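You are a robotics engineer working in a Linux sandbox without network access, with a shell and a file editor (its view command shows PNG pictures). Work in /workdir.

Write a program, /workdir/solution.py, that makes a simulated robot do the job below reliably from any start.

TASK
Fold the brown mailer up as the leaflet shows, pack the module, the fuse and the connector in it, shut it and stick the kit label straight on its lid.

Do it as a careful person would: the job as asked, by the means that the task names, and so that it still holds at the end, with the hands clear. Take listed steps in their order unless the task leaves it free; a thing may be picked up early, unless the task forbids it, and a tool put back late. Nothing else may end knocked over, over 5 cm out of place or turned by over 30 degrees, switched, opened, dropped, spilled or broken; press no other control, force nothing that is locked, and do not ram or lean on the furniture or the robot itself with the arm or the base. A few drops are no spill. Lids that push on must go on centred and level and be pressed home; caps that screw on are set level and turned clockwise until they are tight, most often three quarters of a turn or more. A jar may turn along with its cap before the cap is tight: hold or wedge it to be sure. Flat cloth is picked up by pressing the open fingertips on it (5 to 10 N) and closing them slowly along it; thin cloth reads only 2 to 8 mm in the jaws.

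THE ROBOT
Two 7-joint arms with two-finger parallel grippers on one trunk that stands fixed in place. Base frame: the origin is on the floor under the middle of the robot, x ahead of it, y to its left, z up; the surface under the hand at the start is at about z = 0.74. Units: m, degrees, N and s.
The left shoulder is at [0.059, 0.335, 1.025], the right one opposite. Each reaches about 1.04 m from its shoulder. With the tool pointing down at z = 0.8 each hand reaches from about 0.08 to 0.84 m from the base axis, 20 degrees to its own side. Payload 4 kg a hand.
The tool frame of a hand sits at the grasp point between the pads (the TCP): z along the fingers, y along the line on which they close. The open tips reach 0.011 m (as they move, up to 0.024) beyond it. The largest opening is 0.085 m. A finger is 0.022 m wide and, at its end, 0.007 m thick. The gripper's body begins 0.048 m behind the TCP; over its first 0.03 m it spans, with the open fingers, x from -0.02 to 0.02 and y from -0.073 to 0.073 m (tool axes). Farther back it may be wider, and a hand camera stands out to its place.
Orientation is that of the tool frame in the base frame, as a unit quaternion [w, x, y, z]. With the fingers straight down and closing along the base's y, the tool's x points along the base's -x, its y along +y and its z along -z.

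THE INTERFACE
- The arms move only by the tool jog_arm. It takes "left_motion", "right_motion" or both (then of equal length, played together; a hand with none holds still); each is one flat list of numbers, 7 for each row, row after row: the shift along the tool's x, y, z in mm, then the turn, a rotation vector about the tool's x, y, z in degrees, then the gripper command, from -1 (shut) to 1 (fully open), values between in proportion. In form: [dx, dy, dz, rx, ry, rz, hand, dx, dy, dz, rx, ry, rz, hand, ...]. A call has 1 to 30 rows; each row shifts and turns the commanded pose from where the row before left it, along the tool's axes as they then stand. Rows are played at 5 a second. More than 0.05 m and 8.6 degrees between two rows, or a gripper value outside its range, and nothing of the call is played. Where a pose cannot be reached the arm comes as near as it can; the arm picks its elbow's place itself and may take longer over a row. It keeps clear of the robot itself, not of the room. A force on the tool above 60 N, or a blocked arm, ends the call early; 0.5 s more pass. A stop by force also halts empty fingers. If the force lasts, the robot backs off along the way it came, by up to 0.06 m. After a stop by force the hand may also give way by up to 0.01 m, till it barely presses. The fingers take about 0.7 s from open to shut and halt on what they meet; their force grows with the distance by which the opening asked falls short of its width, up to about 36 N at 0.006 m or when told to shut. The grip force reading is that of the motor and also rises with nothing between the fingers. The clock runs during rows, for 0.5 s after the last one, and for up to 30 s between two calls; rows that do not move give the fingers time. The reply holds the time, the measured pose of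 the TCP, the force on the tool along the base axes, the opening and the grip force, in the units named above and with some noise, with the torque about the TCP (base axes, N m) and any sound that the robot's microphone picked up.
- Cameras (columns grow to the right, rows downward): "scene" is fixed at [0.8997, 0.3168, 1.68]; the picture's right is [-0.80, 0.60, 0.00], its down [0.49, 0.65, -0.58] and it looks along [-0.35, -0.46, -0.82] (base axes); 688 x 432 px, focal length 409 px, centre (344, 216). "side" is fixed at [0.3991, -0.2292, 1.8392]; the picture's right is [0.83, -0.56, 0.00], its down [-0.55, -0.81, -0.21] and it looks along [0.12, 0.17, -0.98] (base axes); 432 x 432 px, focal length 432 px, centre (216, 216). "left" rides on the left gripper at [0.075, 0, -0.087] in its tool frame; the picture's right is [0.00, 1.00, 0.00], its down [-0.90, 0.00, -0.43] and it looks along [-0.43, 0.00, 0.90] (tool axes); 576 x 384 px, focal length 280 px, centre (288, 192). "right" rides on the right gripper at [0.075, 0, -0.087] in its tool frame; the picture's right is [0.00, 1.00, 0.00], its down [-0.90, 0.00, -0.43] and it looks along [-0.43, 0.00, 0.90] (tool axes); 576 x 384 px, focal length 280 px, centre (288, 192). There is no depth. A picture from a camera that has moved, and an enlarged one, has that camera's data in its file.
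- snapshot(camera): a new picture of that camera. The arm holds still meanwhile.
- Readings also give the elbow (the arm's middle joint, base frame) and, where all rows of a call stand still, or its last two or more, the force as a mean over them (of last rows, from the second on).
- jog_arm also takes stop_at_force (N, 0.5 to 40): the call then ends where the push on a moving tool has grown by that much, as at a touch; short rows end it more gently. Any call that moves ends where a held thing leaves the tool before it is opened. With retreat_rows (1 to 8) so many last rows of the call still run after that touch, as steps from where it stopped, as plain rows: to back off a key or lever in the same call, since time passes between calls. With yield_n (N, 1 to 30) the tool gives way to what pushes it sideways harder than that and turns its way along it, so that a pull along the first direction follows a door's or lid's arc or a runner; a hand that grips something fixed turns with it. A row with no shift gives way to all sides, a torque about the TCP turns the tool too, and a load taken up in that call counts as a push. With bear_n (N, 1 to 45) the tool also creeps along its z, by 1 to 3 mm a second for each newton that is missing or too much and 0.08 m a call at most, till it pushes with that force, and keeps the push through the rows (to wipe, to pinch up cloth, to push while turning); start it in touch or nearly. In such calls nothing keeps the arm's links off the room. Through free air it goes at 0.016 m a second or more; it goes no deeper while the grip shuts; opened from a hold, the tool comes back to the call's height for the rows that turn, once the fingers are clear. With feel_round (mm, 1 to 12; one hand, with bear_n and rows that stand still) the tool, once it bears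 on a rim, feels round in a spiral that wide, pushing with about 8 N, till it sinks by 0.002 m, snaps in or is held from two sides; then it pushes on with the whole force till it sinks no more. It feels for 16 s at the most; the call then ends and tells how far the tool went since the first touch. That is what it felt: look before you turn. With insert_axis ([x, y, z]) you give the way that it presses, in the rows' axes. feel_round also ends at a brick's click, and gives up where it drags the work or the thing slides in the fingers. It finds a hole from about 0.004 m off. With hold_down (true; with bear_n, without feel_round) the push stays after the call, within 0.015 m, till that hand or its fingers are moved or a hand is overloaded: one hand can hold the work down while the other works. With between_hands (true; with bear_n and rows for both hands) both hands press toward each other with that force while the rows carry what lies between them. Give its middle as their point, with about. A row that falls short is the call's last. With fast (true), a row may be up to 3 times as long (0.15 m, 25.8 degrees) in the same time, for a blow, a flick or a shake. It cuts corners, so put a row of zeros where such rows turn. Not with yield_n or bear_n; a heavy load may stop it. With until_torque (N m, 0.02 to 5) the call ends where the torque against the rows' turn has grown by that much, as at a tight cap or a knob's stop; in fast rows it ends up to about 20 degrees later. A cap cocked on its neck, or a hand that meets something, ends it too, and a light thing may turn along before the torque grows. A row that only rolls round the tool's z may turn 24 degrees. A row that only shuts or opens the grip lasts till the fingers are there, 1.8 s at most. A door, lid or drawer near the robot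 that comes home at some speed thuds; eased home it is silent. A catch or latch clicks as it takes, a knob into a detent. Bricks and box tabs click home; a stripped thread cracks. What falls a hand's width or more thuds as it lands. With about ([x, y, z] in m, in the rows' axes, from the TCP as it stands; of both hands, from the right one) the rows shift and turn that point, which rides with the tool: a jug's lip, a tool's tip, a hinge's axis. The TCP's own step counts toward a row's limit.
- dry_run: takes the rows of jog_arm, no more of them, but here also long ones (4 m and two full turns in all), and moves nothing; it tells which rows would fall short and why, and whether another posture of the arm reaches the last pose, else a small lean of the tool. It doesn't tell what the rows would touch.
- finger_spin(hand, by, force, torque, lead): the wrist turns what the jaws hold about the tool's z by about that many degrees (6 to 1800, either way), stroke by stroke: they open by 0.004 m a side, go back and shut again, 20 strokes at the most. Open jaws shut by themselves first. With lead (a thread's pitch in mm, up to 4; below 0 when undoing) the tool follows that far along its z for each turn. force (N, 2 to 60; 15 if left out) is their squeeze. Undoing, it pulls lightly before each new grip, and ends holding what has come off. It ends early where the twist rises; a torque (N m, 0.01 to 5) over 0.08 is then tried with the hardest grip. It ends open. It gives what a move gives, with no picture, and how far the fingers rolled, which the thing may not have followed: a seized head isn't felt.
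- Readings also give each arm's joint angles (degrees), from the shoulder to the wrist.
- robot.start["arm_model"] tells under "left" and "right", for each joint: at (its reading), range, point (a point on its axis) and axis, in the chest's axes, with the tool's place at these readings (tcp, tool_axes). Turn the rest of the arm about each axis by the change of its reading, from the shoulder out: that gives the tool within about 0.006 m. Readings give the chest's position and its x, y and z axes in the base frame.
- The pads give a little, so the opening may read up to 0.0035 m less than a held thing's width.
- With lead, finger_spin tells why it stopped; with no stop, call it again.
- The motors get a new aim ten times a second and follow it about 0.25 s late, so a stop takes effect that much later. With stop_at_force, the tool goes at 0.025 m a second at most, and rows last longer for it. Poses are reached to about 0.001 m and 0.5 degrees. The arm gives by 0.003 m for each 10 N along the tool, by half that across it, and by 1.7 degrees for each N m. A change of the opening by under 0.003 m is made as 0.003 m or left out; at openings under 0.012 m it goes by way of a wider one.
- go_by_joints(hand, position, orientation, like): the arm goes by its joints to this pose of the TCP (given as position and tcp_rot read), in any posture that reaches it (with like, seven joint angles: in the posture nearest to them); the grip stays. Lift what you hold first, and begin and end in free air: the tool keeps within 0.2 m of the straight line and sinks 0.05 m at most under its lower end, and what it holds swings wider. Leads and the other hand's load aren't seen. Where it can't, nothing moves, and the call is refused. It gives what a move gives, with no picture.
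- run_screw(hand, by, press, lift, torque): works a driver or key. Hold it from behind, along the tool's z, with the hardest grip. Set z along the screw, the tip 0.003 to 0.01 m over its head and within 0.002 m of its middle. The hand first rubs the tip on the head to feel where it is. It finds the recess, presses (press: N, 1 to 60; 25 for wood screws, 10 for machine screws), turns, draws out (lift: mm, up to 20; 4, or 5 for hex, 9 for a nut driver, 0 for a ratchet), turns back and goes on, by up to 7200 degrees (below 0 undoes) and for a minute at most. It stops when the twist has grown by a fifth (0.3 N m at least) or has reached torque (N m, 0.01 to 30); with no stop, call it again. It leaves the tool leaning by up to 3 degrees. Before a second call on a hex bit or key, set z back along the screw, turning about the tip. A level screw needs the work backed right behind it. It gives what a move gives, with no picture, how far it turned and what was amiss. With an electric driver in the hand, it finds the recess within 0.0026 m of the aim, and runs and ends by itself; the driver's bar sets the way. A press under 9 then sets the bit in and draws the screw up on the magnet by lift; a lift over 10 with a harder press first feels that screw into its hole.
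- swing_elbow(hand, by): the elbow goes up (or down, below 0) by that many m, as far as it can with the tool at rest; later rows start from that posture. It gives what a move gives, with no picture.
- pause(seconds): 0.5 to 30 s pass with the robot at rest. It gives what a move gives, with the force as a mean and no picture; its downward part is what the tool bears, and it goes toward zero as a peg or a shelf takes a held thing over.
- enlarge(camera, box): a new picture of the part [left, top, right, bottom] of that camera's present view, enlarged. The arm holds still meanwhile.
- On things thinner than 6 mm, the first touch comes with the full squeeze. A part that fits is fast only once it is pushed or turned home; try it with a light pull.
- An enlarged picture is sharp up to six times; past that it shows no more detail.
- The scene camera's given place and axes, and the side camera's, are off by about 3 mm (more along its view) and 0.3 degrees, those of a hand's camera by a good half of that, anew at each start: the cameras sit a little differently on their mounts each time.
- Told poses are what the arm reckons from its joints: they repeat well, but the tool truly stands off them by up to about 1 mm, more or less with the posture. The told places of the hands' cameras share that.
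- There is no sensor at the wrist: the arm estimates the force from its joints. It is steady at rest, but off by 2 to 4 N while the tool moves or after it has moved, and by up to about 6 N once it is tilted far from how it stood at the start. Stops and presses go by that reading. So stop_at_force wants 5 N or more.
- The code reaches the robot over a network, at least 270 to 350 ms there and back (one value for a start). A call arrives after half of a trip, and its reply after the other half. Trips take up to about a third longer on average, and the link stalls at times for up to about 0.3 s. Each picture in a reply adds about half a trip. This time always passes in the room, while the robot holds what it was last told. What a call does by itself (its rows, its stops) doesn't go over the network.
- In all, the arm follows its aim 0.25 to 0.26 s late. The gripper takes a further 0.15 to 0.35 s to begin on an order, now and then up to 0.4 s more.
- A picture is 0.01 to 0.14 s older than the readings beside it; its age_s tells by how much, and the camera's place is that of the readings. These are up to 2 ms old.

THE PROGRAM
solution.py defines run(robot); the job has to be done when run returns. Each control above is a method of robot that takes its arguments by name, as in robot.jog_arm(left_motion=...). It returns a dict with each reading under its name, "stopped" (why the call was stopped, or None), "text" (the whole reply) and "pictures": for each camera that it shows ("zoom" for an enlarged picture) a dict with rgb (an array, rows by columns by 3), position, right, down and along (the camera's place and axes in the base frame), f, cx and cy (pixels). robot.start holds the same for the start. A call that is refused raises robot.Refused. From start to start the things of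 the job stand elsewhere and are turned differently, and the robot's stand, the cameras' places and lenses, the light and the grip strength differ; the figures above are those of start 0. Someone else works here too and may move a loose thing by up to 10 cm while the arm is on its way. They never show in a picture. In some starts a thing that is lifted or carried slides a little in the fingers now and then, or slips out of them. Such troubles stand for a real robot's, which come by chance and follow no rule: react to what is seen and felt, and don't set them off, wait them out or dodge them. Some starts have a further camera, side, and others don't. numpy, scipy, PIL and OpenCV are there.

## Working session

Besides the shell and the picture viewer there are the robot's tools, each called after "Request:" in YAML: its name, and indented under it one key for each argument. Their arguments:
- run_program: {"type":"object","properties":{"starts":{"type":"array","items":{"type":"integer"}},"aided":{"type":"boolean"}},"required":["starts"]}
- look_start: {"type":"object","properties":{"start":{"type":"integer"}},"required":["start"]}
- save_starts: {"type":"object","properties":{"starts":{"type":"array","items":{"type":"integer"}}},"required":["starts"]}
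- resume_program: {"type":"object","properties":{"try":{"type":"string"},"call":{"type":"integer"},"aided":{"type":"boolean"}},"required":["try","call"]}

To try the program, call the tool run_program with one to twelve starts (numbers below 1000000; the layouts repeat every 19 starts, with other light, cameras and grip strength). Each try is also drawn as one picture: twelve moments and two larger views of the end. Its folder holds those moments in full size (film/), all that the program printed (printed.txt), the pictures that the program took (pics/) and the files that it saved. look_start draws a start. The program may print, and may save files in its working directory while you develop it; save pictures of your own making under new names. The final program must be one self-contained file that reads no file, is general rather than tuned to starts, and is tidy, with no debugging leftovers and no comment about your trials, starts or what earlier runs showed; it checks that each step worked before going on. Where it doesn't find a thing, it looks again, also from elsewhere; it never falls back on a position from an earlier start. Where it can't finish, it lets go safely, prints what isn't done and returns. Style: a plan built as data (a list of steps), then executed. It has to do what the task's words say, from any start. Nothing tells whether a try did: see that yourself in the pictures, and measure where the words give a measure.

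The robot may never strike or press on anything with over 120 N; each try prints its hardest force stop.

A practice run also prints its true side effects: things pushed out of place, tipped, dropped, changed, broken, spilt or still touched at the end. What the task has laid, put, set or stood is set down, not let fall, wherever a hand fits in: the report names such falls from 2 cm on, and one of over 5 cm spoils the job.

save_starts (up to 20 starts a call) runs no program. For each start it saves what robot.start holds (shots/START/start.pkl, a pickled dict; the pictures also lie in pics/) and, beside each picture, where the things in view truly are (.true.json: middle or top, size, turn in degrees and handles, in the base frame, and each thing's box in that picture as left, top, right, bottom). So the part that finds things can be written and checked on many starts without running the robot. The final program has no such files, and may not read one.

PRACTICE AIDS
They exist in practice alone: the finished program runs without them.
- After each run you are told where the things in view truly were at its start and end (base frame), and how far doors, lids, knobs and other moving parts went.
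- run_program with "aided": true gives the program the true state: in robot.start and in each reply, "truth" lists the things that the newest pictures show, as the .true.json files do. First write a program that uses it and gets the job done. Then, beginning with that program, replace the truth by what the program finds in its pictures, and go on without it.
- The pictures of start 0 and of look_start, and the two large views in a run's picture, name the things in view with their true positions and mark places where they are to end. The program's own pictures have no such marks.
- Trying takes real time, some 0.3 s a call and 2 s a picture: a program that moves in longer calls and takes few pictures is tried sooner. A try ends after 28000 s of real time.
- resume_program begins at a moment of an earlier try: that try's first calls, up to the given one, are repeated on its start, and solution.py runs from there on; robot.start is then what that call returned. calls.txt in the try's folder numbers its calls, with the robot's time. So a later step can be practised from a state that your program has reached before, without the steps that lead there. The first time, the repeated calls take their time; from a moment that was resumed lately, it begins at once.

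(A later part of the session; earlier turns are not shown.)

```bash
cd /workdir && cat dev/ops.py; cat dev/kin.py dev/geom.py
```

```text
from lib import *
TH=[0,14,30,49,69,89,126,180]; SP=[0,14,20,27,34,39,45,50]
def lid_chain(th):
    """the flap's end and the lid's slope when the back wall is raised by that end"""
    s=np.interp(th,TH,SP); l=np.interp(0.8*s,SP,TH); f=0.27*s
    a=np.array([th,th+l,th+l+f]); L=np.array([58,109.7,50.1])
    return np.array([56.5+L@cosd(a),1.5+L@sind(a)]),a
def wall_push(P,sy,th,r,lam,x=0,n=None):
    """shut fingers, camera outward, the upper tip corner on the wall's outer face"""
    up=np.array([0,sy*sind(lam),cosd(lam)]); R=lean(up,[0,sy,0])
    v=np.array([0,sy*cosd(th),sind(th)]); m=np.array([0,sy*sind(th),-cosd(th)])
    return P(np.array([x,sy*56.5,1.5])+r*v+5.5*m,R,0,off=[-7,0,20.1],n=n)
def lid_point(th,r):
    """(y, z) of the point r along back wall, lid and flap, and the slopes, with the load at r"""
    s=np.interp(th,TH,SP); l=np.interp(0.8*s*max(0,r-58)/r,SP,TH); f=0.9*s*max(0,r-167.7)/r
    a=np.array([th,th+l,th+l+f]); L=np.clip(r-np.array([0,58,167.7]),0,[58,109.7,51])
    return np.array([56.5+L@cosd(a),1.5+L@sind(a)]),a
def kick_back(b,w,top=33,sx=-1,stops=()):
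    P=w.pose
    G=lambda x,y,z,t=5,n=None:P([sx*x,y,z],lean([sx*sind(t),0,cosd(t)],[0,1,0]),50,[sx,0,0],n)
    b.travel(right=G(83,238,120))
    b.go(right=[G(83,238,10),G(81,238,-0.5,n=3),G(74.7-5,238,-0.5,n=3)])
    def kick(th):
        (y,z),a=lid_point(th,181.5)
        return G(74.7-5-9*th/top,y,z-np.interp(th,[0,1,20],[2,1.5,3]),np.interp(th,[0,12],[5,15]))
    a0=0
    for a1 in tuple(stops)+(top,):
        b.go(right=[kick(a) for a in np.arange(a0,a1+.1,2)[1:]]); w.look(a1); a0=a1
    b.go(right=[kick(a) for a in np.linspace(top,22,8)[1:]]+[G(80,220,80,10,3),G(90,220,150)]); return angs(w.look('free'))
def raise_back(b,w,rest=14,l0=0,top=135,stops=()):
    P=w.pose
    def edge(th,e,lam,drop=0):
        s=np.interp(th,TH,SP); l=l0+0.62*min(th-rest,s); f=0.2*min(th-rest,s)
        a=np.array([th,th+l,th+l+f]); L=np.array([58,109.7,50.1]); y,z=56.5+L@cosd(a)+1.5*sind(a[2]),1.5+L@sind(a)-1.5*cosd(a[2])
        return P([0,y+drop,z],lean([0,sind(lam),cosd(lam)],[0,1,0]),0,off=[-11,0,24.1-e])
    b.go(right=[(lambda p:(p[0]+[0,0,0.1],)+p[1:])(edge(rest,30,20,15)),edge(rest,30,20,15),edge(rest,30,20,3)]); w.look('under')
    b.go(right=[edge(*t) for t in((rest+2,29,24),(rest+5,27,34),(rest+8,25,44),(rest+11,23,52),(rest+14,21,60),(max(rest+16,38),19,62),(max(rest+18,42),17,62))]); w.look('up')
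    def tip(th,r,lam):
        (y,z),a=lid_point(th,r); ph=a[0] if r<=58 else a[1] if r<167.7 else a[2]
        return P([0,y+5.5*sind(ph),z-5.5*cosd(ph)],lean([0,sind(lam),cosd(lam)],[0,1,0]),0,off=[-7,0,20.1])
    for t in((45,195,62),(47,160,60),(52,120,56),(58,85,50),(70,60,45),(80,48,42),(100,48,42),(120,48,50),(top,48,55)):
        if t[0]>100: seq=[tip(a,48,t[2]) for a in np.linspace(last,t[0],4)[1:]]
        else: seq=[tip(*t)]
        b.go(right=seq,step=0.012); w.look(t); last=t[0]
    b.snap('scene')
    b.go(right=[tip(a,48,45) for a in np.linspace(top,70,8)[1:]]); w.look('free')
Z=np.array([0,0,1.]); X=np.array([1,0,0.]); Y=np.array([0,1,0.])
def tilt(d,a,cam): return lean(d*sind(a)+Z*cosd(a),cam)
def up(t,dz): return (t[0]+[0,0,dz/1000],)+tuple(t[1:3])
def hold(b,w,h,tip,d,a,cam,force=40,high=260):
    R=tilt(d,a,cam); low=3+ (4.5*sind(a) if abs(cam@d)<0.5 else 9*sind(a))
    G=lambda z,n=None:w.pose([tip[0],tip[1],z],R,n=n)
    b.travel(**{h:G(high)}); b.go(**{h:[G(low+12),G(low+2,3),G(low-10,4)]}); press(b,h,force); w.look('hold')
def press(b,h,force):
    f=b.last[h+'_force'][2]; e=(b.meas(h)[0]-b.cmd[h][0])[2]*1000
    b.go(**{h:[up(b.cmd[h]+(None,),-np.clip(e*(force/max(f,5)-1),-10,16))+(4,)]})
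def chain(r0,L,ang):
    a=np.cumsum(ang); return r0+np.dot(L,cosd(a)),1.5+np.dot(L,sind(a)),a[-1]
def lift_end(b,w,h,d,lat,r0,L,share,top,pre,cam,gap=50,stops=(),wait=3,high=260):
    def G(r,z,t=5,n=None): return w.pose(d*r+lat+Z*z,tilt(d,t,cam),gap,d,n)
    e=r0+sum(L)
    b.travel(**{h:G(e+8,high)})
    b.go(**{h:[G(e+8,10),G(e+5,-0.7,n=3),G(e-pre[0],-0.7,n=3)]}); w.look('edge')
    def at(th):
        r,z,a=chain(r0,L,np.array(share)*th); k=th/top
        return G(r+1.5*sind(a)-np.interp(k,np.linspace(0,1,len(pre)),pre),z-1.5*cosd(a)-0.7-p*sind(a)*0.7,5+5*k)
    a0=0
    for a1 in tuple(stops)+(top,):
        b.go(**{h:[at(a) for a in np.linspace(a0,a1,max(3,int((a1-a0)/top*14)))[1:]]}); w.look(a1); a0=a1
    b.r.pause(seconds=wait)
    r,z,a=chain(r0,L,np.array(share)*top*0.6)
    b.go(**{h:[at(a) for a in np.linspace(top,top*0.7,4)[1:]]+[G(r+15,z-4,15),G(r+30,z+60,15)]}); return angs(w.look('free'))
def stick(w,d,lat,r,z,ph,lam,n=None):
    """upper tip corner touches the outer face of a panel of slope ph at (r,z)"""
    return w.pose(d*(r+5.5*sind(ph))+lat+Z*(z-5.5*cosd(ph)),tilt(d,lam,d),0,off=[-7,0,20.1],n=n)
def fork(b,w,h,d,lat,r0,L,lift,pre,keys,cam,gap=50,high=260,wait=(3,3),stops=(),lean0=38,lat2=None):
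    """lift: hinge angles at the top of the friction lift; keys: (angles, depth, lean)"""
    lat=[lat]
    def G(r,z,t=7,n=None): return w.pose(d*r+lat[0]+Z*z,tilt(d,t,cam),gap,d,n)
    e=r0+sum(L); lift=np.array(lift,float)
    b.travel(**{h:G(e+8,high)})
    b.go(**{h:[G(e+8,10),G(e+5,-1,n=3),G(e-pre[0],-1,n=4)]}); w.look('edge')
    def at(k,p=None):
        r,z,a=chain(r0,L,lift*k); p=np.interp(k,np.linspace(0,1,len(pre)),pre) if p is None else p
        return G(r+1.5*sind(a)-p*cosd(a),z-1.5*cosd(a)-1-0.4*max(p,0)*sind(a))
    for k0,k1 in zip((0,)+stops,stops+(1,)):
        b.go(**{h:[at(k) for k in np.linspace(k0,k1,max(3,int(15*(k1-k0))))[1:]]}); a=angs(w.look(f'lifted {k1}'))
    b.r.pause(seconds=wait[0])
    b.go(**{h:[at(0.8,pre[-1]*0.7),at(0.6,0),at(0.45,-6),G(e+8,4.5,lean0)]}); w.look('free')
    if lat2 is not None: lat[0]=lat2; b.go(**{h:[G(e+8,4.5,lean0)]})
    def on(ang,dep,lam):
        r,z,a=chain(r0,L,ang)
        r,z=r+1.5*sind(a),z-1.5*cosd(a); el=max(a,90-lam)
        return G(r-dep*cosd(el),max(4.5,z-dep*sind(el)),lam)
    K=[np.r_[k[0],k[1],k[2]] for k in keys]
    b.go(**{h:[on(K[0][:-2],*K[0][-2:])+(3,)]}); w.look('under')
    def seg(k0,k1):
        n=max(2,int(np.abs(k1-k0).max()/4)); return [on(k[:-2],*k[-2:]) for k in np.linspace(k0,k1,n+1)[1:]]
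    for k0,k1 in zip(K,K[1:]):
        b.go(**{h:seg(k0,k1)}); w.look(k1.tolist())
    b.r.pause(seconds=wait[1])
    return K,seg,G
def overfold(b,w,h,d,lat,r0,a0,top,r=48,lams=(42,55),wait=6,high=260):
    S=lambda a,out=0:stick(w,d,lat,r0+r*cosd(a)+out,1.5+r*sind(a),a,np.interp(a,[100,140],lams))
    return S
def shift(b,w,h,goal,yaw,wall=81,cam=-X):
    v=np.array([0,-cosd(wall),sind(wall)]); R=lean(v,cam); p=np.array([0,-56.5,1.5])+32*v
    G=lambda dz,gap,n=None:w.pose(p+Z*dz,R,gap,n=n)
    b.travel(**{h:G(230,30)}); b.go(**{h:[G(40,30),G(0,30),G(0,30,1),G(0,0,6)]}); w.look('pinched'); print(b.last[h+'_finger_gap'])
    O,M=w.O,w.M; y0=np.degrees(np.arctan2(M[1,0],M[0,0])); d=(yaw-y0+180)%360-180; way=[]
    for t in np.linspace(0,1,max(5,int(abs(d)/5)))[1:]:
        w.O,w.M=O+(np.r_[goal,0.74]-O)*t,Rz(y0+d*t); way.append(G(0.5,0))
    b.go(**{h:way}); b.go(**{h:[G(0,30,5),G(230,30)]}); w.look('shifted'); w.sync()
def tip_on(w,P,nu,R,n=None):
    """shut fingers touch point P of a face; nu points from the fingers into the face"""
    x,y,z=nu@R; hh=7*abs(x)+6.3*abs(y)+4*np.hypot(x,z)
    return w.pose(P-nu*hh,R,0,off=[0,0,20.1],n=n)
def ear(b,w,h,sx,sy,wall=81,top=155,a=38,r=30,first=True,wait=6):
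    from kin import ear_frame
    R=tilt(sx*X,45,-Y)
    def at(e,out=0):
        H,u,v,m=ear_frame(sx,sy,wall,e); return tip_on(w,H+a*u+r*v-(1.5+out)*m,m,R)
    H,u,v,m=ear_frame(sx,sy,wall,0); o=lambda t,dx,dz=0:(t[0]+w.M@np.array([sx*dx,0,dz])/1000,)+t[1:]
    if first: b.travel(**{h:o(at(0,8),60,220)})
    b.go(**{h:[o(at(0,8),50,10),at(0,8)]})
    for e0,e1 in((0,45),(45,100),(100,top)):
        b.go(**{h:[at(e) for e in np.linspace(e0,e1,7)]}); w.look(f'ear {e1}')
    b.r.pause(seconds=wait)
    b.go(**{h:[at(e) for e in np.linspace(top,85,7)]+[o(at(85),60,10)]}); w.look('free')
def straddle(w,d,lat,cam):
    def S(ang,r,lam,gap=None,out=0,n=None):
        x,z,a=chain(90.8,[58.1,6.8,r],ang); x,z=x+(1.5+out)*sind(a),z-(1.5+out)*cosd(a)
        if gap is None: gap=(92.8-x)/cosd(lam)
        return w.pose(d*x+lat+Z*z,tilt(d,lam,cam),gap,-d,n)
    return S
def scoop(b,w,h,d,lat,r0,L,rise,pre,cam,gap=40,high=260,lean1=45,verbose=True):
    """friction lift by `rise` mm, then roll the pad under the edge"""
    def G(r,z,t=7,n=None): return w.pose(d*r+lat+Z*z,tilt(d,t,cam),gap,d,n)
    e=r0+sum(L); e1=r0+np.sqrt(sum(L)**2-rise**2)
    b.travel(**{h:G(e+8,high)})
    b.go(**{h:[G(e+8,10),G(e+5,-1,n=3),G(e-pre,-1,n=4)]})
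    if verbose: w.look('edge')
    b.go(**{h:[G(e-pre,0,n=2),G(e1-pre,rise,n=6)]})
    if verbose: w.look('lifted')
    b.go(**{h:[G(e1-pre,rise,t) for t in np.linspace(7,lean1,8)[1:]]})
    if verbose: w.look('rolled')
    b.go(**{h:[G(e1-pre-10,rise,lean1,4)]}); w.look('under')
    def on(ang,dep,lam):
        r,z,a=chain(r0,L,ang)
        r,z=r+1.5*sind(a),z-1.5*cosd(a); el=max(a,90-lam)
        return G(r-dep*cosd(el),max(4.5,z-dep*sind(el)),lam)
    def seg(k0,k1):
        k0,k1=np.r_[k0[0],k0[1],k0[2]],np.r_[k1[0],k1[1],k1[2]]
        n=max(2,int(np.abs(k1-k0).max()/4)); return [on(k[:-2],*k[-2:]) for k in np.linspace(k0,k1,n+1)[1:]]
    return seg,G
def side_lift(b,w,h,sx,sy=-1,top=32,pre=7,gap=70,high=100,stops=()):
    """friction lift by the inner wall's side edge"""
    def G(r,y,z,t=7,n=None): return w.pose([sx*r,sy*y,z],tilt(sy*Y,t,sx*X),gap,sy*Y,n)
    r=100; y=51.6
    b.travel(**{h:G(90.8+r,y+8,high)})
    b.go(**{h:[G(90.8+r,y+8,10),G(90.8+r,y+5,-1,n=3),G(90.8+r,y-pre,-1,n=4)]}); w.look('edge')
    def at(a,p=pre): return G(90.8+r*cosd(a),y-p,r*sind(a)-1,7+5*a/top)
    for k0,k1 in zip((0,)+stops,stops+(top,)):
        b.go(**{h:[at(k) for k in np.arange(k0,k1+.1,2)[1:]]}); w.look(f'lifted {k1}')
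    b.r.pause(seconds=3)
    b.go(**{h:[at(top*.8),at(top*.6),at(top*.5,0),at(top*.5,-12),up(at(top*.5,-12),60)]}); w.look('free')
def pinch(b,w,h,x,wall,cam,to=88,down=8,high=230):
    def G(a,dz,gap,n=None):
        v=np.array([0,-cosd(a),sind(a)]); return w.pose(np.array([x,-56.5,1.5+dz])+24*v,lean(v,cam),gap,n=n)
    b.travel(**{h:G(wall,high,30)}); b.go(**{h:[G(wall,50,30),G(wall,0,30),G(wall,0,30,1),G(wall,0,0,6)]})
    b.go(**{h:[G(to,0,0,3),G(to,-down,0,3)]}); w.look('pinched'); print(b.last[h+'_finger_gap'])
    return lambda dz,gap=0,n=None,a=to:G(a,dz,gap,n)
def ear2(b,w,h,sx,sy,wall=81,top=155,a=42,r=18,first=True,wait=6,az=0):
    from kin import ear_frame
    R=Rz(-sx*az)@tilt(sx*X,45,-Y)
    def at(e,out=0):
        H,u,v,m=ear_frame(sx,sy,wall,e); return tip_on(w,H+a*u+r*v-(1.5+out)*m,m,R)
    H,u,v,m=ear_frame(sx,sy,wall,0); o=lambda t,dx,dz=0:(t[0]+w.M@np.array([sx*dx,0,dz])/1000,)+t[1:]
    if first: b.travel(**{h:o(at(0,12),60,220)})
    b.go(**{h:[o(at(0,12),50,10),at(0,12)]})
    for e0,e1 in((0,45),(45,100),(100,top)):
        b.go(**{h:[at(e) for e in np.linspace(e0,e1,7)]}); w.look(f'ear {e1}')
    b.r.pause(seconds=wait)
    b.go(**{h:[at(e) for e in np.linspace(top,85,7)]+[o(at(85),60,10)]}); w.look('free')
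def side_fork(w,sx,lat,gap=40):
    def G(r,z,t=7,n=None): return w.pose(sx*X*r+Z*z+lat*Y,tilt(sx*X,t,-Y),gap,sx*X,n)
    def on(ang,dep,lam):
        r,z,a=chain(90.8,[58.1,6.8,54.8],ang)
        r,z=r+1.5*sind(a),z-1.5*cosd(a); el=max(a,90-lam)
        return G(r-dep*cosd(el),max(4.5,z-dep*sind(el)),lam)
    def seg(k0,k1):
        k0,k1=np.r_[k0[0],k0[1],k0[2]],np.r_[k1[0],k1[1],k1[2]]
        n=max(2,int(np.abs(k1-k0).max()/4)); return [on(k[:-2],*k[-2:]) for k in np.linspace(k0,k1,n+1)[1:]]
    return G,on,seg
def wall_tip(w,d,lat,a,lam,cam,r=42,out=0,n=None):
    v=d*cosd(a)+Z*sind(a); nu=-d*sind(a)+Z*cosd(a)
    return tip_on(w,d*56.5+lat+1.5*Z+r*v-(1.5+out)*nu,nu,tilt(d,lam,cam),n)
def settle(b,h,pose,n=2,lim=14):
    """command past the arm's give till the measured place is the wanted one"""
    for i in range(n):
        e=pose[0]-b.meas(h)[0]; c=b.cmd[h][0]+e; o=c-pose[0]; o*=min(1,lim/1000/np.linalg.norm(o))
        b.go(**{h:[(pose[0]+o,pose[1],pose[2],3)]})
def withdraw(b,h,dist=130,dz=100):
    p,R=b.meas(h); b.go(**{h:[(p,R,None,3),(p+[0,0,0.002],R,None,2),(p-R[:,2]*dist/1000,R),(p-R[:,2]*dist/1000+[0,0,dz/1000],R)]})
def ear3(b,w,h,sx,sy,wall=88,top=155,a=42,r=20,first=True,wait=6,az=0,e0=-30):
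    from kin import ear_frame
    R=Rz(-sx*az)@tilt(sx*X,45,-Y)
    def at(e,out=0):
        H,u,v,m=ear_frame(sx,sy,wall,e); return tip_on(w,H+a*u+r*v-(1.5+out)*m,m,R)
    o=lambda t,dx,dz=0:(t[0]+w.M@np.array([sx*dx,0,dz])/1000,)+t[1:]
    if first: b.travel(**{h:o(at(e0,10),60,220)})
    b.go(**{h:[o(at(e0,10),50,10),at(e0,10)]})
    for e0,e1 in((e0,45),(45,100),(100,top)):
        b.go(**{h:[at(e) for e in np.linspace(e0,e1,8)]}); w.look(f'ear {e1}')
    b.r.pause(seconds=wait)
    b.go(**{h:[at(e) for e in np.linspace(top,80,7)]+[o(at(80),60,10)]}); w.look('free')
def snd(b,h): print('   ',[(k,v) for k,v in b.last.items() if not k.startswith(('left','right','chest','time','text','pictures','truth','stopped'))], b.last[h+'_finger_gap'],b.last[h+'_finger_force'])
def side_op(b,w,h,o,H,sx,lat=-6,first=True):
    G,on,seg=side_fork(w,sx,lat); d=sx*X
    b.travel(**{h:G(225,70,45)})
    b.go(**{o:[H(0,n=2),H(32,n=4)]}); w.look('lifted')
    keys=[((5,3,3),22,45),((25,7,7),27,40),((45,4,4),30,30),((75,4,4),33,15),((88,6,6),33,12),((90,45,10),33,12),((90,80,12),33,12),((90,100,12),33,12)]
    b.go(**{h:[G(222,5,45),on(*keys[0])+(4,)]}); w.look('under')
    b.go(**{o:[H(0,n=4),H(-10,n=2)]}); w.look('down'); w.sync()
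    b.go(**{h:sum([seg(k0,k1) for k0,k1 in zip(keys[:4],keys[1:5])],[])}); w.look('up')
    for k0,k1 in zip(keys[4:],keys[5:]):
        b.go(**{h:seg(k0,k1)}); w.look(k1)
    b.r.pause(seconds=4)
    b.go(**{h:seg(keys[-1],((85,55,5),33,12))+seg(((85,55,5),33,12),((45,45,0),30,15))}); 
    b.go(**{h:[up(b.cmd[h]+(None,),60)]}); w.look('free')
def roll_op(b,w,h,sx,lat=-6):
    d=sx*X; S=straddle(w,d,lat*Y,-Y)
    b.go(**{h:[S((52,52,12),30,40,60,50),S((52,52,12),30,40,60,8)]}); w.look('before')
    b.go(**{h:[S((a,58,15),30,40,60) for a in np.arange(50,91,5)]}); w.look('up')
    K=np.array([(90,58,15,30,40),(90,90,20,28,30),(90,95,45,28,18),(90,95,65,28,8),(90,90,80,30,2)],float)
    for k0,k1 in zip(K,K[1:]):
        b.go(**{h:[S(k[:3],k[3],k[4],n=2) for k in np.linspace(k0,k1,4)[1:]]}); w.look(k1.tolist()); snd(b,h)
    b.go(**{h:[S((90,90,90),34,0,7,n=6)]}); snd(b,h); w.look('pinch'); b.snap(h)
    b.go(**{h:[w.pose([sx*87.4,lat,27],tilt(X,0,-Y),30,n=5),w.pose([sx*87.4,lat,130],tilt(X,0,-Y),30)]}); snd(b,h); w.look('free'); b.snap(h)
def snd(b,h): print('   ',b.last.get('heard',''), b.last[h+'_finger_gap'],b.last[h+'_finger_force'])
def roll_op(b,w,h,sx,lat=-6):
    d=sx*X; S=straddle(w,d,lat*Y,-Y)
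    b.go(**{h:[S((52,52,12),30,40,60,50),S((52,52,12),30,40,60,8)]}); w.look('before')
    b.go(**{h:[S((a,58,15),30,40,60) for a in np.arange(50,91,5)]}); w.look('up')
    K=np.array([(90,58,15,30,40),(90,90,20,32,30),(90,95,45,44,12),(90,92,62,48,3),(90,85,80,47,0)],float)
    for k0,k1 in zip(K,K[1:]):
        b.go(**{h:[S(k[:3],k[3],k[4],n=2) for k in np.linspace(k0,k1,4)[1:]]}); w.look(k1.tolist()); snd(b,h)
    T=lambda z,gap,n=None:w.pose([sx*87.4,lat,z],tilt(X,0,-Y),gap,n=n)
    b.go(**{h:[T(13,6,6)]}); snd(b,h); w.look('pinch')
    b.go(**{h:[T(6,6,4)]}); snd(b,h); w.look('down')
    b.go(**{h:[T(10,30,5),T(90,30)]}); snd(b,h); w.look('free'); b.snap(h)
def press_top(b,w,h,sx,lat=-6):
    T=lambda z,n=None:w.pose([sx*85.5,lat,z],tilt(X,0,-Y),0,n=n)
    b.go(**{h:[T(90,5),T(66),T(56,4)]}); snd(b,h); w.look('top')
    b.go(**{h:[T(48,4)]}); snd(b,h); w.look('top')
    b.go(**{h:[T(66,3),T(120)]}); w.look('free')
def seat(b,w,h,sx,lat=-6):
    T=lambda z,gap,n=None:w.pose([sx*87.4,lat,z],tilt(X,0,-Y),gap,n=n,off=[0,0,24])
    for i in range(4):
        b.go(**{h:[T(7,26,4),T(7,0,1)]+[T(z,0,1) for z in (8,9,10,11,12,12)]}); snd(b,h); w.look('pinch')
        if b.last[h+'_finger_gap']<0.011: break
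    b.go(**{h:[T(0,0,6)]}); snd(b,h); w.look('down')
    b.go(**{h:[T(8,0,2),T(8,30,5),T(90,30)]}); snd(b,h); w.look('free'); b.snap(h)
def pack(b,w,h,name,x,lean_,y=2):
    t=b.truth[name]; c=np.array(t['centre']); L,W,H=np.array(t['size'])*1000
    a=np.array([cosd(t['yaw']),sind(t['yaw']),0]); sh=np.array([0.059,0.335 if h=='left' else -0.335,0])
    if a@(c-sh)<0: a=-a
    R=frame(-Z,a); zt=H-11
    G=lambda z,gap,n=None:(np.r_[c[:2],0.74+(z+tipz(gap/2))/1000],R,gap/42.5-1)+((n,) if n else ())
    b.travel(**{h:G(150,W+16)}); b.go(**{h:[G(30,W+16),G(zt,W+16,3)]}); b.go(**{h:[G(zt,W)[:2]+(-1,6)]}); snd(b,h)
    b.go(**{h:[G(150,W)[:2]+(-1,)]})
    R2=tilt(-np.sign(x or 1)*X,lean_,-Y); z=3+zt*cosd(lean_)+W/2*sind(lean_)
    Q=lambda z,gap,n=None:w.pose([x,y,z],R2,W)[:2]+(gap/42.5-1,)+((n,) if n else ())
    b.travel(**{h:Q(140,0)}); b.go(**{h:[Q(z+15,0),Q(z+1,0,3)]}); w.look('down')
    b.go(**{h:[Q(z+1,W+7,5),Q(140,W+7)]}); w.look('out'); print(w.M.T@(np.array(b.truth[name]['centre'])-w.O)*1000,b.truth[name]['yaw'],b.truth[name]['tilt'])
def lid_pt(B,lid,r,flap=None,rf=0):
    """(y,z) on the lid's middle plane"""
    a=B+lid; p=np.array([0,56.5+58*cosd(B),1.5+58*sind(B)])+r*np.array([0,cosd(a),sind(a)])
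    if flap is not None: a+=flap; p=p+rf*np.array([0,cosd(a),sind(a)])
    return p,np.array([0,cosd(a),sind(a)]),np.array([0,-sind(a),cosd(a)])
def flap_pose(w,x,lid,flap,rf,gap,cam,dz=0,n=None,B=89,out=0):
    p,v,m=lid_pt(B,lid,109.7,flap,rf); return w.pose(p+x*X+dz*Z+out*v,lean(v,cam),gap,n=n)
def wing(b,w,h,sx,lid,top=152,B=89,wait=6):
    R=tilt(sx*X,55,-Y); p,v,m=lid_pt(B,lid,66)
    def at(e,out=0):
        u=sx*X*cosd(e)+m*sind(e); n=-sx*X*sind(e)+m*cosd(e)
        return tip_on(w,p+sx*79.7*X+39*u-(1.5+out)*n,n,R)
    o=lambda t,dx,dz=0:(t[0]+w.M@np.array([sx*dx,0,dz])/1000,)+t[1:]
    b.travel(**{h:o(at(0,12),60,60)})
    b.go(**{h:[o(at(0,12),50,10),at(0,12)]})
    for e0,e1 in((0,45),(45,100),(100,top)):
        b.go(**{h:[at(e) for e in np.linspace(e0,e1,8)]}); w.look(f'wing {e1}')
    b.r.pause(seconds=wait)
    b.go(**{h:[at(e) for e in np.linspace(top,80,7)]+[o(at(80),70,10)]}); w.look('free')
def rise(b,h,z=1.06):
    p,R=b.cmd[h]; b.go(**{h:[(np.r_[p[:2],max(z,p[2])],R)]})
def strip_hold(b,w,h,sx,force=25):
    R=tilt(sx*X,30,sx*X)
    G=lambda z,n=None,out=0:w.pose([sx*(93.5+out),0,z],R,85,n=n)
    b.travel(**{h:G(260,out=60)}); b.go(**{h:[G(90,out=10),G(66,3),G(52,4)]}); press(b,h,force); w.look('strip')
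    return G
def tuck(w,l,f,lam,gap,r=33,out=0,n=None,x=0):
    """front finger's inner tip edge on the flap's outer face"""
    p,v,m=lid_pt(90,l,109.7,f,r); R=tilt(-Y,lam,X)
    k=max(0,-(m@(-Y*cosd(lam)-Z*sind(lam)))*-1)
    return w.pose(p-m*(1.5+out+6.3*k)+x*X,R,gap,-Y,n)
def tuck2(w,l,f,r,rb,n=None,x=0):
    p,v,m=lid_pt(90,l,109.7,f,r); Pf=p-1.5*m; p,v,m=lid_pt(90,l,109.7-rb); Pb=p-1.5*m; d=Pb-Pf
    lam=np.degrees(np.arctan2(d[2],d[1]))
    return w.pose(Pf+x*X,tilt(-Y,lam,X),np.linalg.norm(d),-Y,n)
def lid_push(w,l,rb,lam,gap,dz=0,n=None):
    p,v,m=lid_pt(90,l,109.7-rb); return w.pose(p-1.5*m+dz*Z,tilt(-Y,lam,X),gap,Y,n)
import numpy as np, pickle
from lib import *
st=pickle.load(open('/workdir/shots/0/start.pkl','rb'))
ARM={h:Arm(st,h) for h in('left','right')}
def postures(h,p,R,sw=np.radians(np.arange(-90,91,5))):
    """closed form: joint angles for each elbow swivel (0: elbow up)"""
    a=ARM[h]; S=a.pt[1]; 
    if not hasattr(a,'L'):
        a.L=(np.linalg.norm(a.pt[3]-a.pt[1]),np.linalg.norm(a.pt[5]-a.pt[3]),np.linalg.norm(a.p0-a.pt[5]))
    L1,L2,L3=a.L; z=R[:,2]; W=p-L3*z; d=W-S; D=np.linalg.norm(d); d=d/D
    if D>L1+L2-1e-3: return None
    c=(L1**2-L2**2+D*D)/(2*D); hh=np.sqrt(max(L1**2-c*c,1e-9))
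    e1=unit(np.array([0,0,1.])-d*d[2]); e2=np.cross(d,e1)
    E=S+c*d+hh*(np.cos(sw)[:,None]*e1+np.sin(sw)[:,None]*e2)
    u=(E-S)/L1; f=(W-E)/L2
    nrm=lambda v:v/np.linalg.norm(v,axis=-1,keepdims=True)
    a2=nrm(np.cross([0,0,1.],u)); a4=nrm(np.cross(u,f)); a6=nrm(np.cross(f,z))
    ang=lambda x,y,ax:np.degrees(np.arctan2((np.cross(x,y)*ax).sum(-1),(x*y).sum(-1)))
    q=np.c_[-np.degrees(np.arctan2(u[:,1],u[:,0])),np.degrees(np.arccos(u[:,2])),-ang(a2,a4,u),np.degrees(np.arccos((u*f).sum(1))),-ang(a4,a6,f),np.degrees(np.arccos(f@z)),ang(a6,-R[:,1]+0*a6,z)]
    return q,E
if __name__=='__main__':
    for h in('left','right'):
        p=np.array(st[h+'_position']);R=q2R(st[h+'_tcp_rot']); q,E=postures(h,p,R,np.radians(np.arange(-90,91,.5)))
        i=np.argmin(np.linalg.norm(E-st[h+'_elbow'],axis=1)); print(h,i/2-90,q[i],st[h+'_joint angles'],ARM[h].L,np.round(ARM[h].ax,2))
def ear_frame(sx,sy,w,e):
    v=np.array([0,sy*cosd(w),sind(w)]); n=np.array([0,-sy*sind(w),cosd(w)]); X=np.array([sx,0,0.])
    return np.array([sx*87.4,sy*56.5,1.5]),X*cosd(e)+n*sind(e),v,-X*sind(e)+n*cosd(e)
def ear_grip(sx,sy,w,e,s=45,cam=1,a=22,r=25):
    H,u,v,m=ear_frame(sx,sy,w,e)
    return H+a*u+r*v, lean(cosd(s)*u+sind(s)*v,cam*(sind(s)*u-cosd(s)*v))
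def margin(h,poses,lim=(-45,45)):
    """best worst-case joint margin with the swivel free within lim (outward +), and j7 track"""
    sg=-1 if h=='left' else 1; sw=sg*np.radians(np.arange(lim[0],lim[1]+1,5)+20); out=[]; j7=[]
    for p,R in poses:
        r=postures(h,p,R,sw)
        if r is None: return -99,None
        q,E=r; m=np.minimum(np.minimum(145-q[:,3],q[:,3]-15),np.minimum(117-q[:,5],175-np.abs(q[:,4])))
        i=np.argmax(np.minimum(m,25)-0.05*np.abs(np.degrees(sw)-sg*20)); out.append(m[i]); j7.append(q[i,6])
    j7=np.degrees(np.unwrap(np.radians(j7)))
    return min(out),(j7.min(),j7.max())
import numpy as np
HALF=[(0,-103),(7,-105.5),(10.8,-113.6),(87.3,-113.6),(87.3,-111.5),(114,-110),(139,-96),(139,-62.5),(135,-59.3),(87.3,-59.3),(90,-57),(148.5,-57.5),(148.5,-53.7),(210.5,-50.5),(210.5,-40),(213.5,-39),(213.5,-20),(210.5,-19),(210.5,19),(213.5,20),(213.5,39),(210.5,40),(210.5,50.5),(148.5,53.7),(148.5,57.5),(90,57),(87.3,59.3),(135,59.3),(139,62.5),(139,96),(114,110),(87.3,111.5),(87.3,114.3),(79.5,114.3),(79.5,116.5),(87,118),(97,123.5),(106,132),(116,144),(127.5,163),(127.5,200),(79.5,216),(79.5,223),(74.7,223),(74.7,252),(72.5,262),(68,268),(62,272.5),(52,274.3),(0,274.3)]
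OUT=np.array(HALF+[(-x,y) for x,y in HALF[::-1][1:-1]],float)
```

```bash
cd /workdir && for r in 051 053 056 057 058 059 060 061 062 065 066; do echo "#### $r"; sed -n '/^def run/,$p' runs/${r}_start12/solution.py; done
```

```text
#### 051
def run(robot):
    b=Bot(robot)
    w=Work(b); P=w.pose
    hold(b,w,'left',(0,-32),-Y,50,-X,40,high=120); w.sync()
    keys=[((0,10,0),22,38),((8,20,2),22,45),((30,27,2),22,20),((50,27,2),22,5),((104,27,2),22,0)]
    K,seg,G=fork(b,w,'right',Y,0*X,56.5,[58,109.7,50.1],(5,28,9),[4,4],keys,-X,high=120)
    k=K[-1].copy(); k[:2]=55,10
    b.go(right=seg(K[-1],k)); 
    b.go(right=[up(b.cmd['right']+(None,),60)]); w.look('free')
    S=lambda a,out=0,n=None:wall_tip(w,Y,0*X,a,np.interp(a,[90,130],[45,32]),Y,out=out,n=n)
    o=lambda t,dy,dz=0:(t[0]+w.M@np.array([0,dy,dz])/1000,)+t[1:]
    b.go(right=[G(230,260,0)])
    b.travel(right=o(S(50),120,150)); b.go(right=[o(S(50),100),o(S(50),10)]); w.look('under')
    for a0,a1 in((50,90),(90,120),(120,141)):
        b.go(right=[S(a) for a in np.linspace(a0,a1,8)]); w.look(a1)
    b.go(right=[S(a) for a in np.linspace(141,154,5)]); w.look(154); settle(b,'right',S(154)); w.look('settled')
    robot.pause(seconds=6); w.look('held'); b.snap('scene')
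    b.go(right=[S(a) for a in np.linspace(154,80,12)]+[o(S(80),60)]); w.look('free'); w.sync()
    b.go(right=[o(S(80),120,100),o(S(80),120,260)]); withdraw(b,'left',50,120)
    hold(b,w,'right',(-55,13),-X,40,-Y,50); w.sync()
    keys=[((15,),12,38),((45,),12,20),((90,),12,5),((110,),12,15),((137,),12,35)]
    K,seg,G=fork(b,w,'left',-Y,-25*X,56.5,[57.1],(42,),[14,14,12,7],keys,-X,wait=(3,0.5),stops=(0.5,),lat2=28*X,high=150)
    def S(a,n=None):
        x,z=56.5+45*cosd(a)+1.5*sind(a),1.5+45*sind(a)-1.5*cosd(a); return G(x,z,35,n)
    b.go(left=[S(a) for a in np.linspace(137,154,5)]); w.look(154); settle(b,'left',S(154)); w.look('settled')
    robot.pause(seconds=6); w.look('held'); b.snap('scene')
    b.go(left=[S(a) for a in np.linspace(154,137,4)]+seg(K[4],K[3])+seg(K[3],np.array([75,12,10]))); 
    b.go(left=[up(b.cmd['left']+(None,),200)]); w.look('free')
    withdraw(b,'right',50,230); w.look('holder out')
#### 053
def run(robot):
    b=Bot(robot)
    w=Work(b); P=w.pose
    hold(b,w,'right',(60,13),X,30,-Y,50); w.sync()
    keys=[((15,),12,38),((45,),12,20),((90,),12,5),((110,),12,15),((137,),12,35)]
    K,seg,G=fork(b,w,'left',-Y,25*X,56.5,[57.1],(42,),[14,14,12,7],keys,-X,wait=(3,0.5),stops=(0.5,),lat2=-28*X,high=150)
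    def S(a,n=None):
        x,z=56.5+45*cosd(a)+1.5*sind(a),1.5+45*sind(a)-1.5*cosd(a); return G(x,z,35,n)
    b.go(left=[S(a) for a in np.linspace(137,152,5)]); w.look(152); settle(b,'left',S(152)); w.look('settled')
    robot.pause(seconds=6); w.look('held')
    b.go(left=[S(a) for a in np.linspace(152,137,4)]+seg(K[4],K[3])+seg(K[3],np.array([75,12,10]))); 
    b.go(left=[up(b.cmd['left']+(None,),200)]); w.look('free')
    withdraw(b,'right',50,200); w.look('holder out'); w.sync()
    b.travel(left=(np.array([0.45,0.35,1.0]),DOWN@Rz(0),-1))
    H=pinch(b,w,'right',-55,89,-X,90,0)
    O,M=w.O,w.M; y0=np.degrees(np.arctan2(M[1,0],M[0,0])); d=(90-y0+180)%360-180; way=[]
    for t in np.linspace(0,1,max(5,int(abs(d)/5)))[1:]:
        w.O,w.M=O+(np.r_[0.43,0.0,0.74]-O)*t,Rz(y0+d*t); way.append(H(0.5))
    b.go(right=way+[H(-10,n=3)]); w.look('turned'); w.sync()
    ear3(b,w,'left',1,1,88,az=20); ear3(b,w,'left',1,-1,90,first=False)
    H2=pinch(b,w,'left',55,90,X,90,10)
    b.go(right=[H(0,n=2),H(0,30,5),H(120,30)]); w.look('swapped'); w.sync()
    ear3(b,w,'right',-1,1,88,az=20); ear3(b,w,'right',-1,-1,90,first=False)
    side_op(b,w,'right','left',H2,-1)
    roll_op(b,w,'right',-1)
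#### 056
def run(robot):
    b=Bot(robot)
    w=Work(b); P=w.pose; w.look('start')
    press_top(b,w,'right',-1)
    H=pinch(b,w,'right',-55,90,-X,90,10,high=130)
    b.go(left=[up(b.cmd['left']+(None,),9)+(2,),up(b.cmd['left']+(30/42.5-1,),9)+(5,),up(b.cmd['left']+(30/42.5-1,),130)]); w.look('swapped'); w.sync()
    side_op(b,w,'left','right',H,1)
    roll_op(b,w,'left',1)
    press_top(b,w,'left',1)
    b.go(right=[H(0,n=2),H(0,30,5),H(200,30)],left=[up(b.cmd['left']+(None,),100)]); w.look('done'); b.snap('left'); b.snap('scene')
#### 057
def run(robot):
    b=Bot(robot)
    w=Work(b); P=w.pose; w.look('start')
    seat(b,w,'left',1)
    press_top(b,w,'left',1)
    b.go(right=[up(b.cmd['right']+(None,),9)+(2,),up(b.cmd['right']+(30/42.5-1,),9)+(5,),up(b.cmd['right']+(30/42.5-1,),220)],left=[up(b.cmd['left']+(None,),100)]); w.look('done'); b.snap('left'); b.snap('scene')
#### 058
def run(robot):
    b=Bot(robot)
    b.travel(right=(np.array([0.42,-0.3,1.05]),DOWN@Rz(180),1)); b.snap('scene')
    w=Work(b); P=w.pose; w.look('start')
    pack(b,w,'left','module',0,0); pack(b,w,'left','fuse',-53,14); pack(b,w,'left','connector',53,14); b.snap('left'); w.sync()
    for h,o,sx in(('right','left',1),('left','right',-1)):
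        b.travel(**{o:(np.array([0.42,sx*0.3,1.05]),DOWN@Rz(180),-1)})
        F=lambda out,gap,dz=0,n=None:flap_pose(w,-sx*25,-3,0,-10,gap,-sx*X,dz,n,out=out)
        b.travel(**{h:F(80,40)}); b.go(**{h:[F(0,40),F(0,40),F(0,0,n=6),F(0,0,-8,3)]}); w.look('lid held'); snd(b,h)
        wing(b,w,o,sx,-3)
        b.go(**{h:[F(0,0,n=2),F(0,30,n=5),F(80,30)]}); w.look('let go'); w.sync()
    b.snap('scene'); b.snap('left')
#### 059
def run(robot):
    b=Bot(robot)
    rise(b,'left'); rise(b,'right'); b.snap('scene')
    w=Work(b); P=w.pose; w.look('start')
    h,o,sx='left','right',-1
    b.travel(**{o:(np.array([0.42,sx*0.3,1.05]),DOWN@Rz(180),-1)}); w.look('r away')
    F=lambda out,gap,dz=0,n=None:flap_pose(w,-sx*25,-3,0,-10,gap,-sx*X,dz,n,out=out)
    b.travel(**{h:F(120,40)}); w.look('above'); w.sync()
    b.go(**{h:[F(0,40),F(0,40),F(0,0,n=6),F(0,0,-8,3)]}); w.look('lid held'); snd(b,h)
    wing(b,w,o,sx,-3)
    b.go(**{h:[F(0,0,n=2),F(0,16,n=5),F(22,16,n=3),F(22,0,n=6)]}); w.look('regrip'); b.snap('scene')
    G=lambda lid,fl,gap=0,out=0,n=None:flap_pose(w,25,lid,fl,12,gap,X,0,n,out=out)
    for l0,f0,l1,f1 in((-3,0,-6,20),(-6,20,-12,45),(-12,45,-15,72)):
        b.go(**{h:[G(l,f) for l,f in np.linspace((l0,f0),(l1,f1),6)[1:]]}); w.look(f1)
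    robot.pause(seconds=5); b.snap('scene')
    b.go(**{h:[G(l,f) for l,f in np.linspace((-15,72),(-5,44),6)[1:]]+[G(-5,44,24,n=5),G(-5,44,24,70)]}); w.look('free'); b.snap('scene')
#### 060
def run(robot):
    b=Bot(robot); b.snap('scene')
    w=Work(b); P=w.pose; w.look('start')
    h,o='left','right'
    H=strip_hold(b,w,o,-1); b.snap('scene')
    G=lambda lid,fl,gap=0,out=0,n=None:flap_pose(w,25,lid,fl,12,gap,X,0,n,out=out)
    for l0,f0,l1,f1 in((-3,0,-6,20),(-6,20,-12,45),(-12,45,-15,72)):
        b.go(**{h:[G(l,f) for l,f in np.linspace((l0,f0),(l1,f1),6)[1:]]}); w.look(f1)
    robot.pause(seconds=5); b.snap('scene')
    b.go(**{h:[G(l,f) for l,f in np.linspace((-15,72),(-5,44),6)[1:]]+[G(-5,44,24,n=5),G(-5,44,24,60)]}); w.look('free'); b.snap('scene')
    T=lambda *a,**k:tuck(w,*a,**k)
    b.go(left=[up(b.cmd[h]+(None,),40),up(T(-4,42,0,42),50),T(-4,42,0,42,out=6)]); w.look('over')
    K=np.array([(-4,42,0),(5,70,0),(20,85,0),(35,95,3),(48,104,15),(58,110,23),(64,111,29),(70,110,33)],float)
    for k0,k1 in zip(K,K[1:]):
        b.go(left=[T(*k,42) for k in np.linspace(k0,k1,5)[1:]]); w.look(k1.tolist()); snd(b,h)
    b.snap('scene'); b.snap('left')
#### 061
def run(robot):
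    b=Bot(robot); b.snap('scene')
    w=Work(b); P=w.pose; w.look('start')
    h,o='left','right'
    T=lambda l,f,lam,r,gap,**k:tuck(w,l,f,lam,gap,r,**k)
    b.go(left=[up(b.cmd[h]+(None,),40),up(T(-4,40,0,47,50),50),T(-4,40,0,47,50,out=6)]); w.look('over')
    K=np.array([(-4,40,0,47),(12,52,0,46),(24,66,0,44),(30,82,0,42),(36,98,0,40),(44,112,10,38),(56,117,24,37),(64,118,30,37),(70,116,33,37)],float)
    for k0,k1 in zip(K,K[1:]):
        b.go(left=[T(*k,50) for k in np.linspace(k0,k1,5)[1:]]); w.look(k1.tolist()); snd(b,h)
    b.snap('scene'); b.snap('left')
#### 062
def run(robot):
    b=Bot(robot); b.snap('scene')
    w=Work(b); P=w.pose; w.look('start')
    h,o='left','right'
    K=np.array([(44,112,38,45),(56,114,33,36),(64,114,29,33),(72,109,26,33)],float)
    for k0,k1 in zip(K,K[1:]):
        b.go(left=[tuck2(w,*k) for k in np.linspace(k0,k1,5)[1:]]); w.look(k1.tolist()); snd(b,h)
    b.snap('left')
    K=np.array([(72,33,28,36),(73,33,20,56),(80,33,10,66),(90,33,3,66)],float)
    for k0,k1 in zip(K,K[1:]):
        b.go(left=[lid_push(w,*k) for k in np.linspace(k0,k1,6)[1:]]); w.look(k1.tolist()); snd(b,h)
    b.go(left=[lid_push(w,90,33,3,66,-5,4)]); w.look('press'); snd(b,h)
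    robot.pause(seconds=6); w.look('held')
    b.go(left=[lid_push(w,90,33,3,66,10,4),lid_push(w,90,33,3,66,100)]); w.look('free'); snd(b,h)
    withdraw(b,'right',60); robot.pause(seconds=10); w.look('later')
    b.snap('scene'); b.snap('left')
#### 065
def run(robot):
    b=Bot(robot); b.snap('side')
    t=b.truth['kit label']; c=np.array(t['centre']); a=np.array([cosd(t['yaw']),sind(t['yaw']),0]); n=np.cross(Z,a)
    R=tilt(a,75,n); p=c+a*0.022-n*0.024
    G=lambda off,gap,k=None:(p+np.array(off)/1000-R[:,2]*tipz(gap/2)/1000,R,gap/42.5-1)+((k,) if k else ())
    b.travel(right=(p+a*0.08+Z*0.12,tilt(a,35,n),-0.4)); b.go(right=[(p+a*0.08+Z*0.03,tilt(a,55,n),-0.4),G(a*50,24)]); b.snap('right'); print(b.last['right_joint angles'])
    b.go(right=[G(0*a,24,4)]); b.snap('right')
    b.go(right=[G(0*a,0,6)]); b.snap('right'); see(b,'side',c)
    b.go(right=[G(Z*5-n*2,0,4)]); b.snap('right'); see(b,'side',c)
    b.go(right=[G(Z*15-n*5,0,4)]); b.snap('right'); see(b,'side',c)
    b.go(right=[G(Z*60-n*10,0,6)]); b.snap('right'); see(b,'side',c+[0,0,0.05]); see(b,'scene',c+[0,0,0.05])
#### 066
def run(robot):
    b=Bot(robot); w=Work(b); c=w.W(0,0,60)
    G=lambda x,z,lam=65,gap=0,n=None,y=0:w.pose([x,25.6+y,59+z],tilt(-X,lam,-Y),gap,Z*-1,n)
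    b.go(right=[G(-15,90)]); see(b,'scene',c)
    b.travel(left=w.pose([22,0,190],tilt(X,20,X),0)); b.snap('left')
    b.go(right=[G(-14,40,n=4)]); see(b,'scene',c)
    b.go(right=[G(-18,25,n=3),G(-21,11,n=3)]); see(b,'scene',c); b.snap('left'); b.snap('right')
    T=lambda x,y,z,n=None:w.pose([x,y,59+z],tilt(X,20,X),0,n=n)
    b.go(left=[T(22,0,15),T(22,0,-4,4)]); see(b,'scene',c)
    b.go(right=[G(-21,11,gap=14,n=5)]); b.snap('right')
    b.go(right=[G(-35,11,gap=14,n=4)]); b.snap('right')
    b.go(right=[G(-60,11,gap=14,n=4)]); b.snap('right'); see(b,'scene',c)
    b.go(right=[G(-150,60,gap=14,n=4)]); b.go(left=[T(22,0,15,3),T(22,0,100)]); b.snap('left'); see(b,'scene',c)
```

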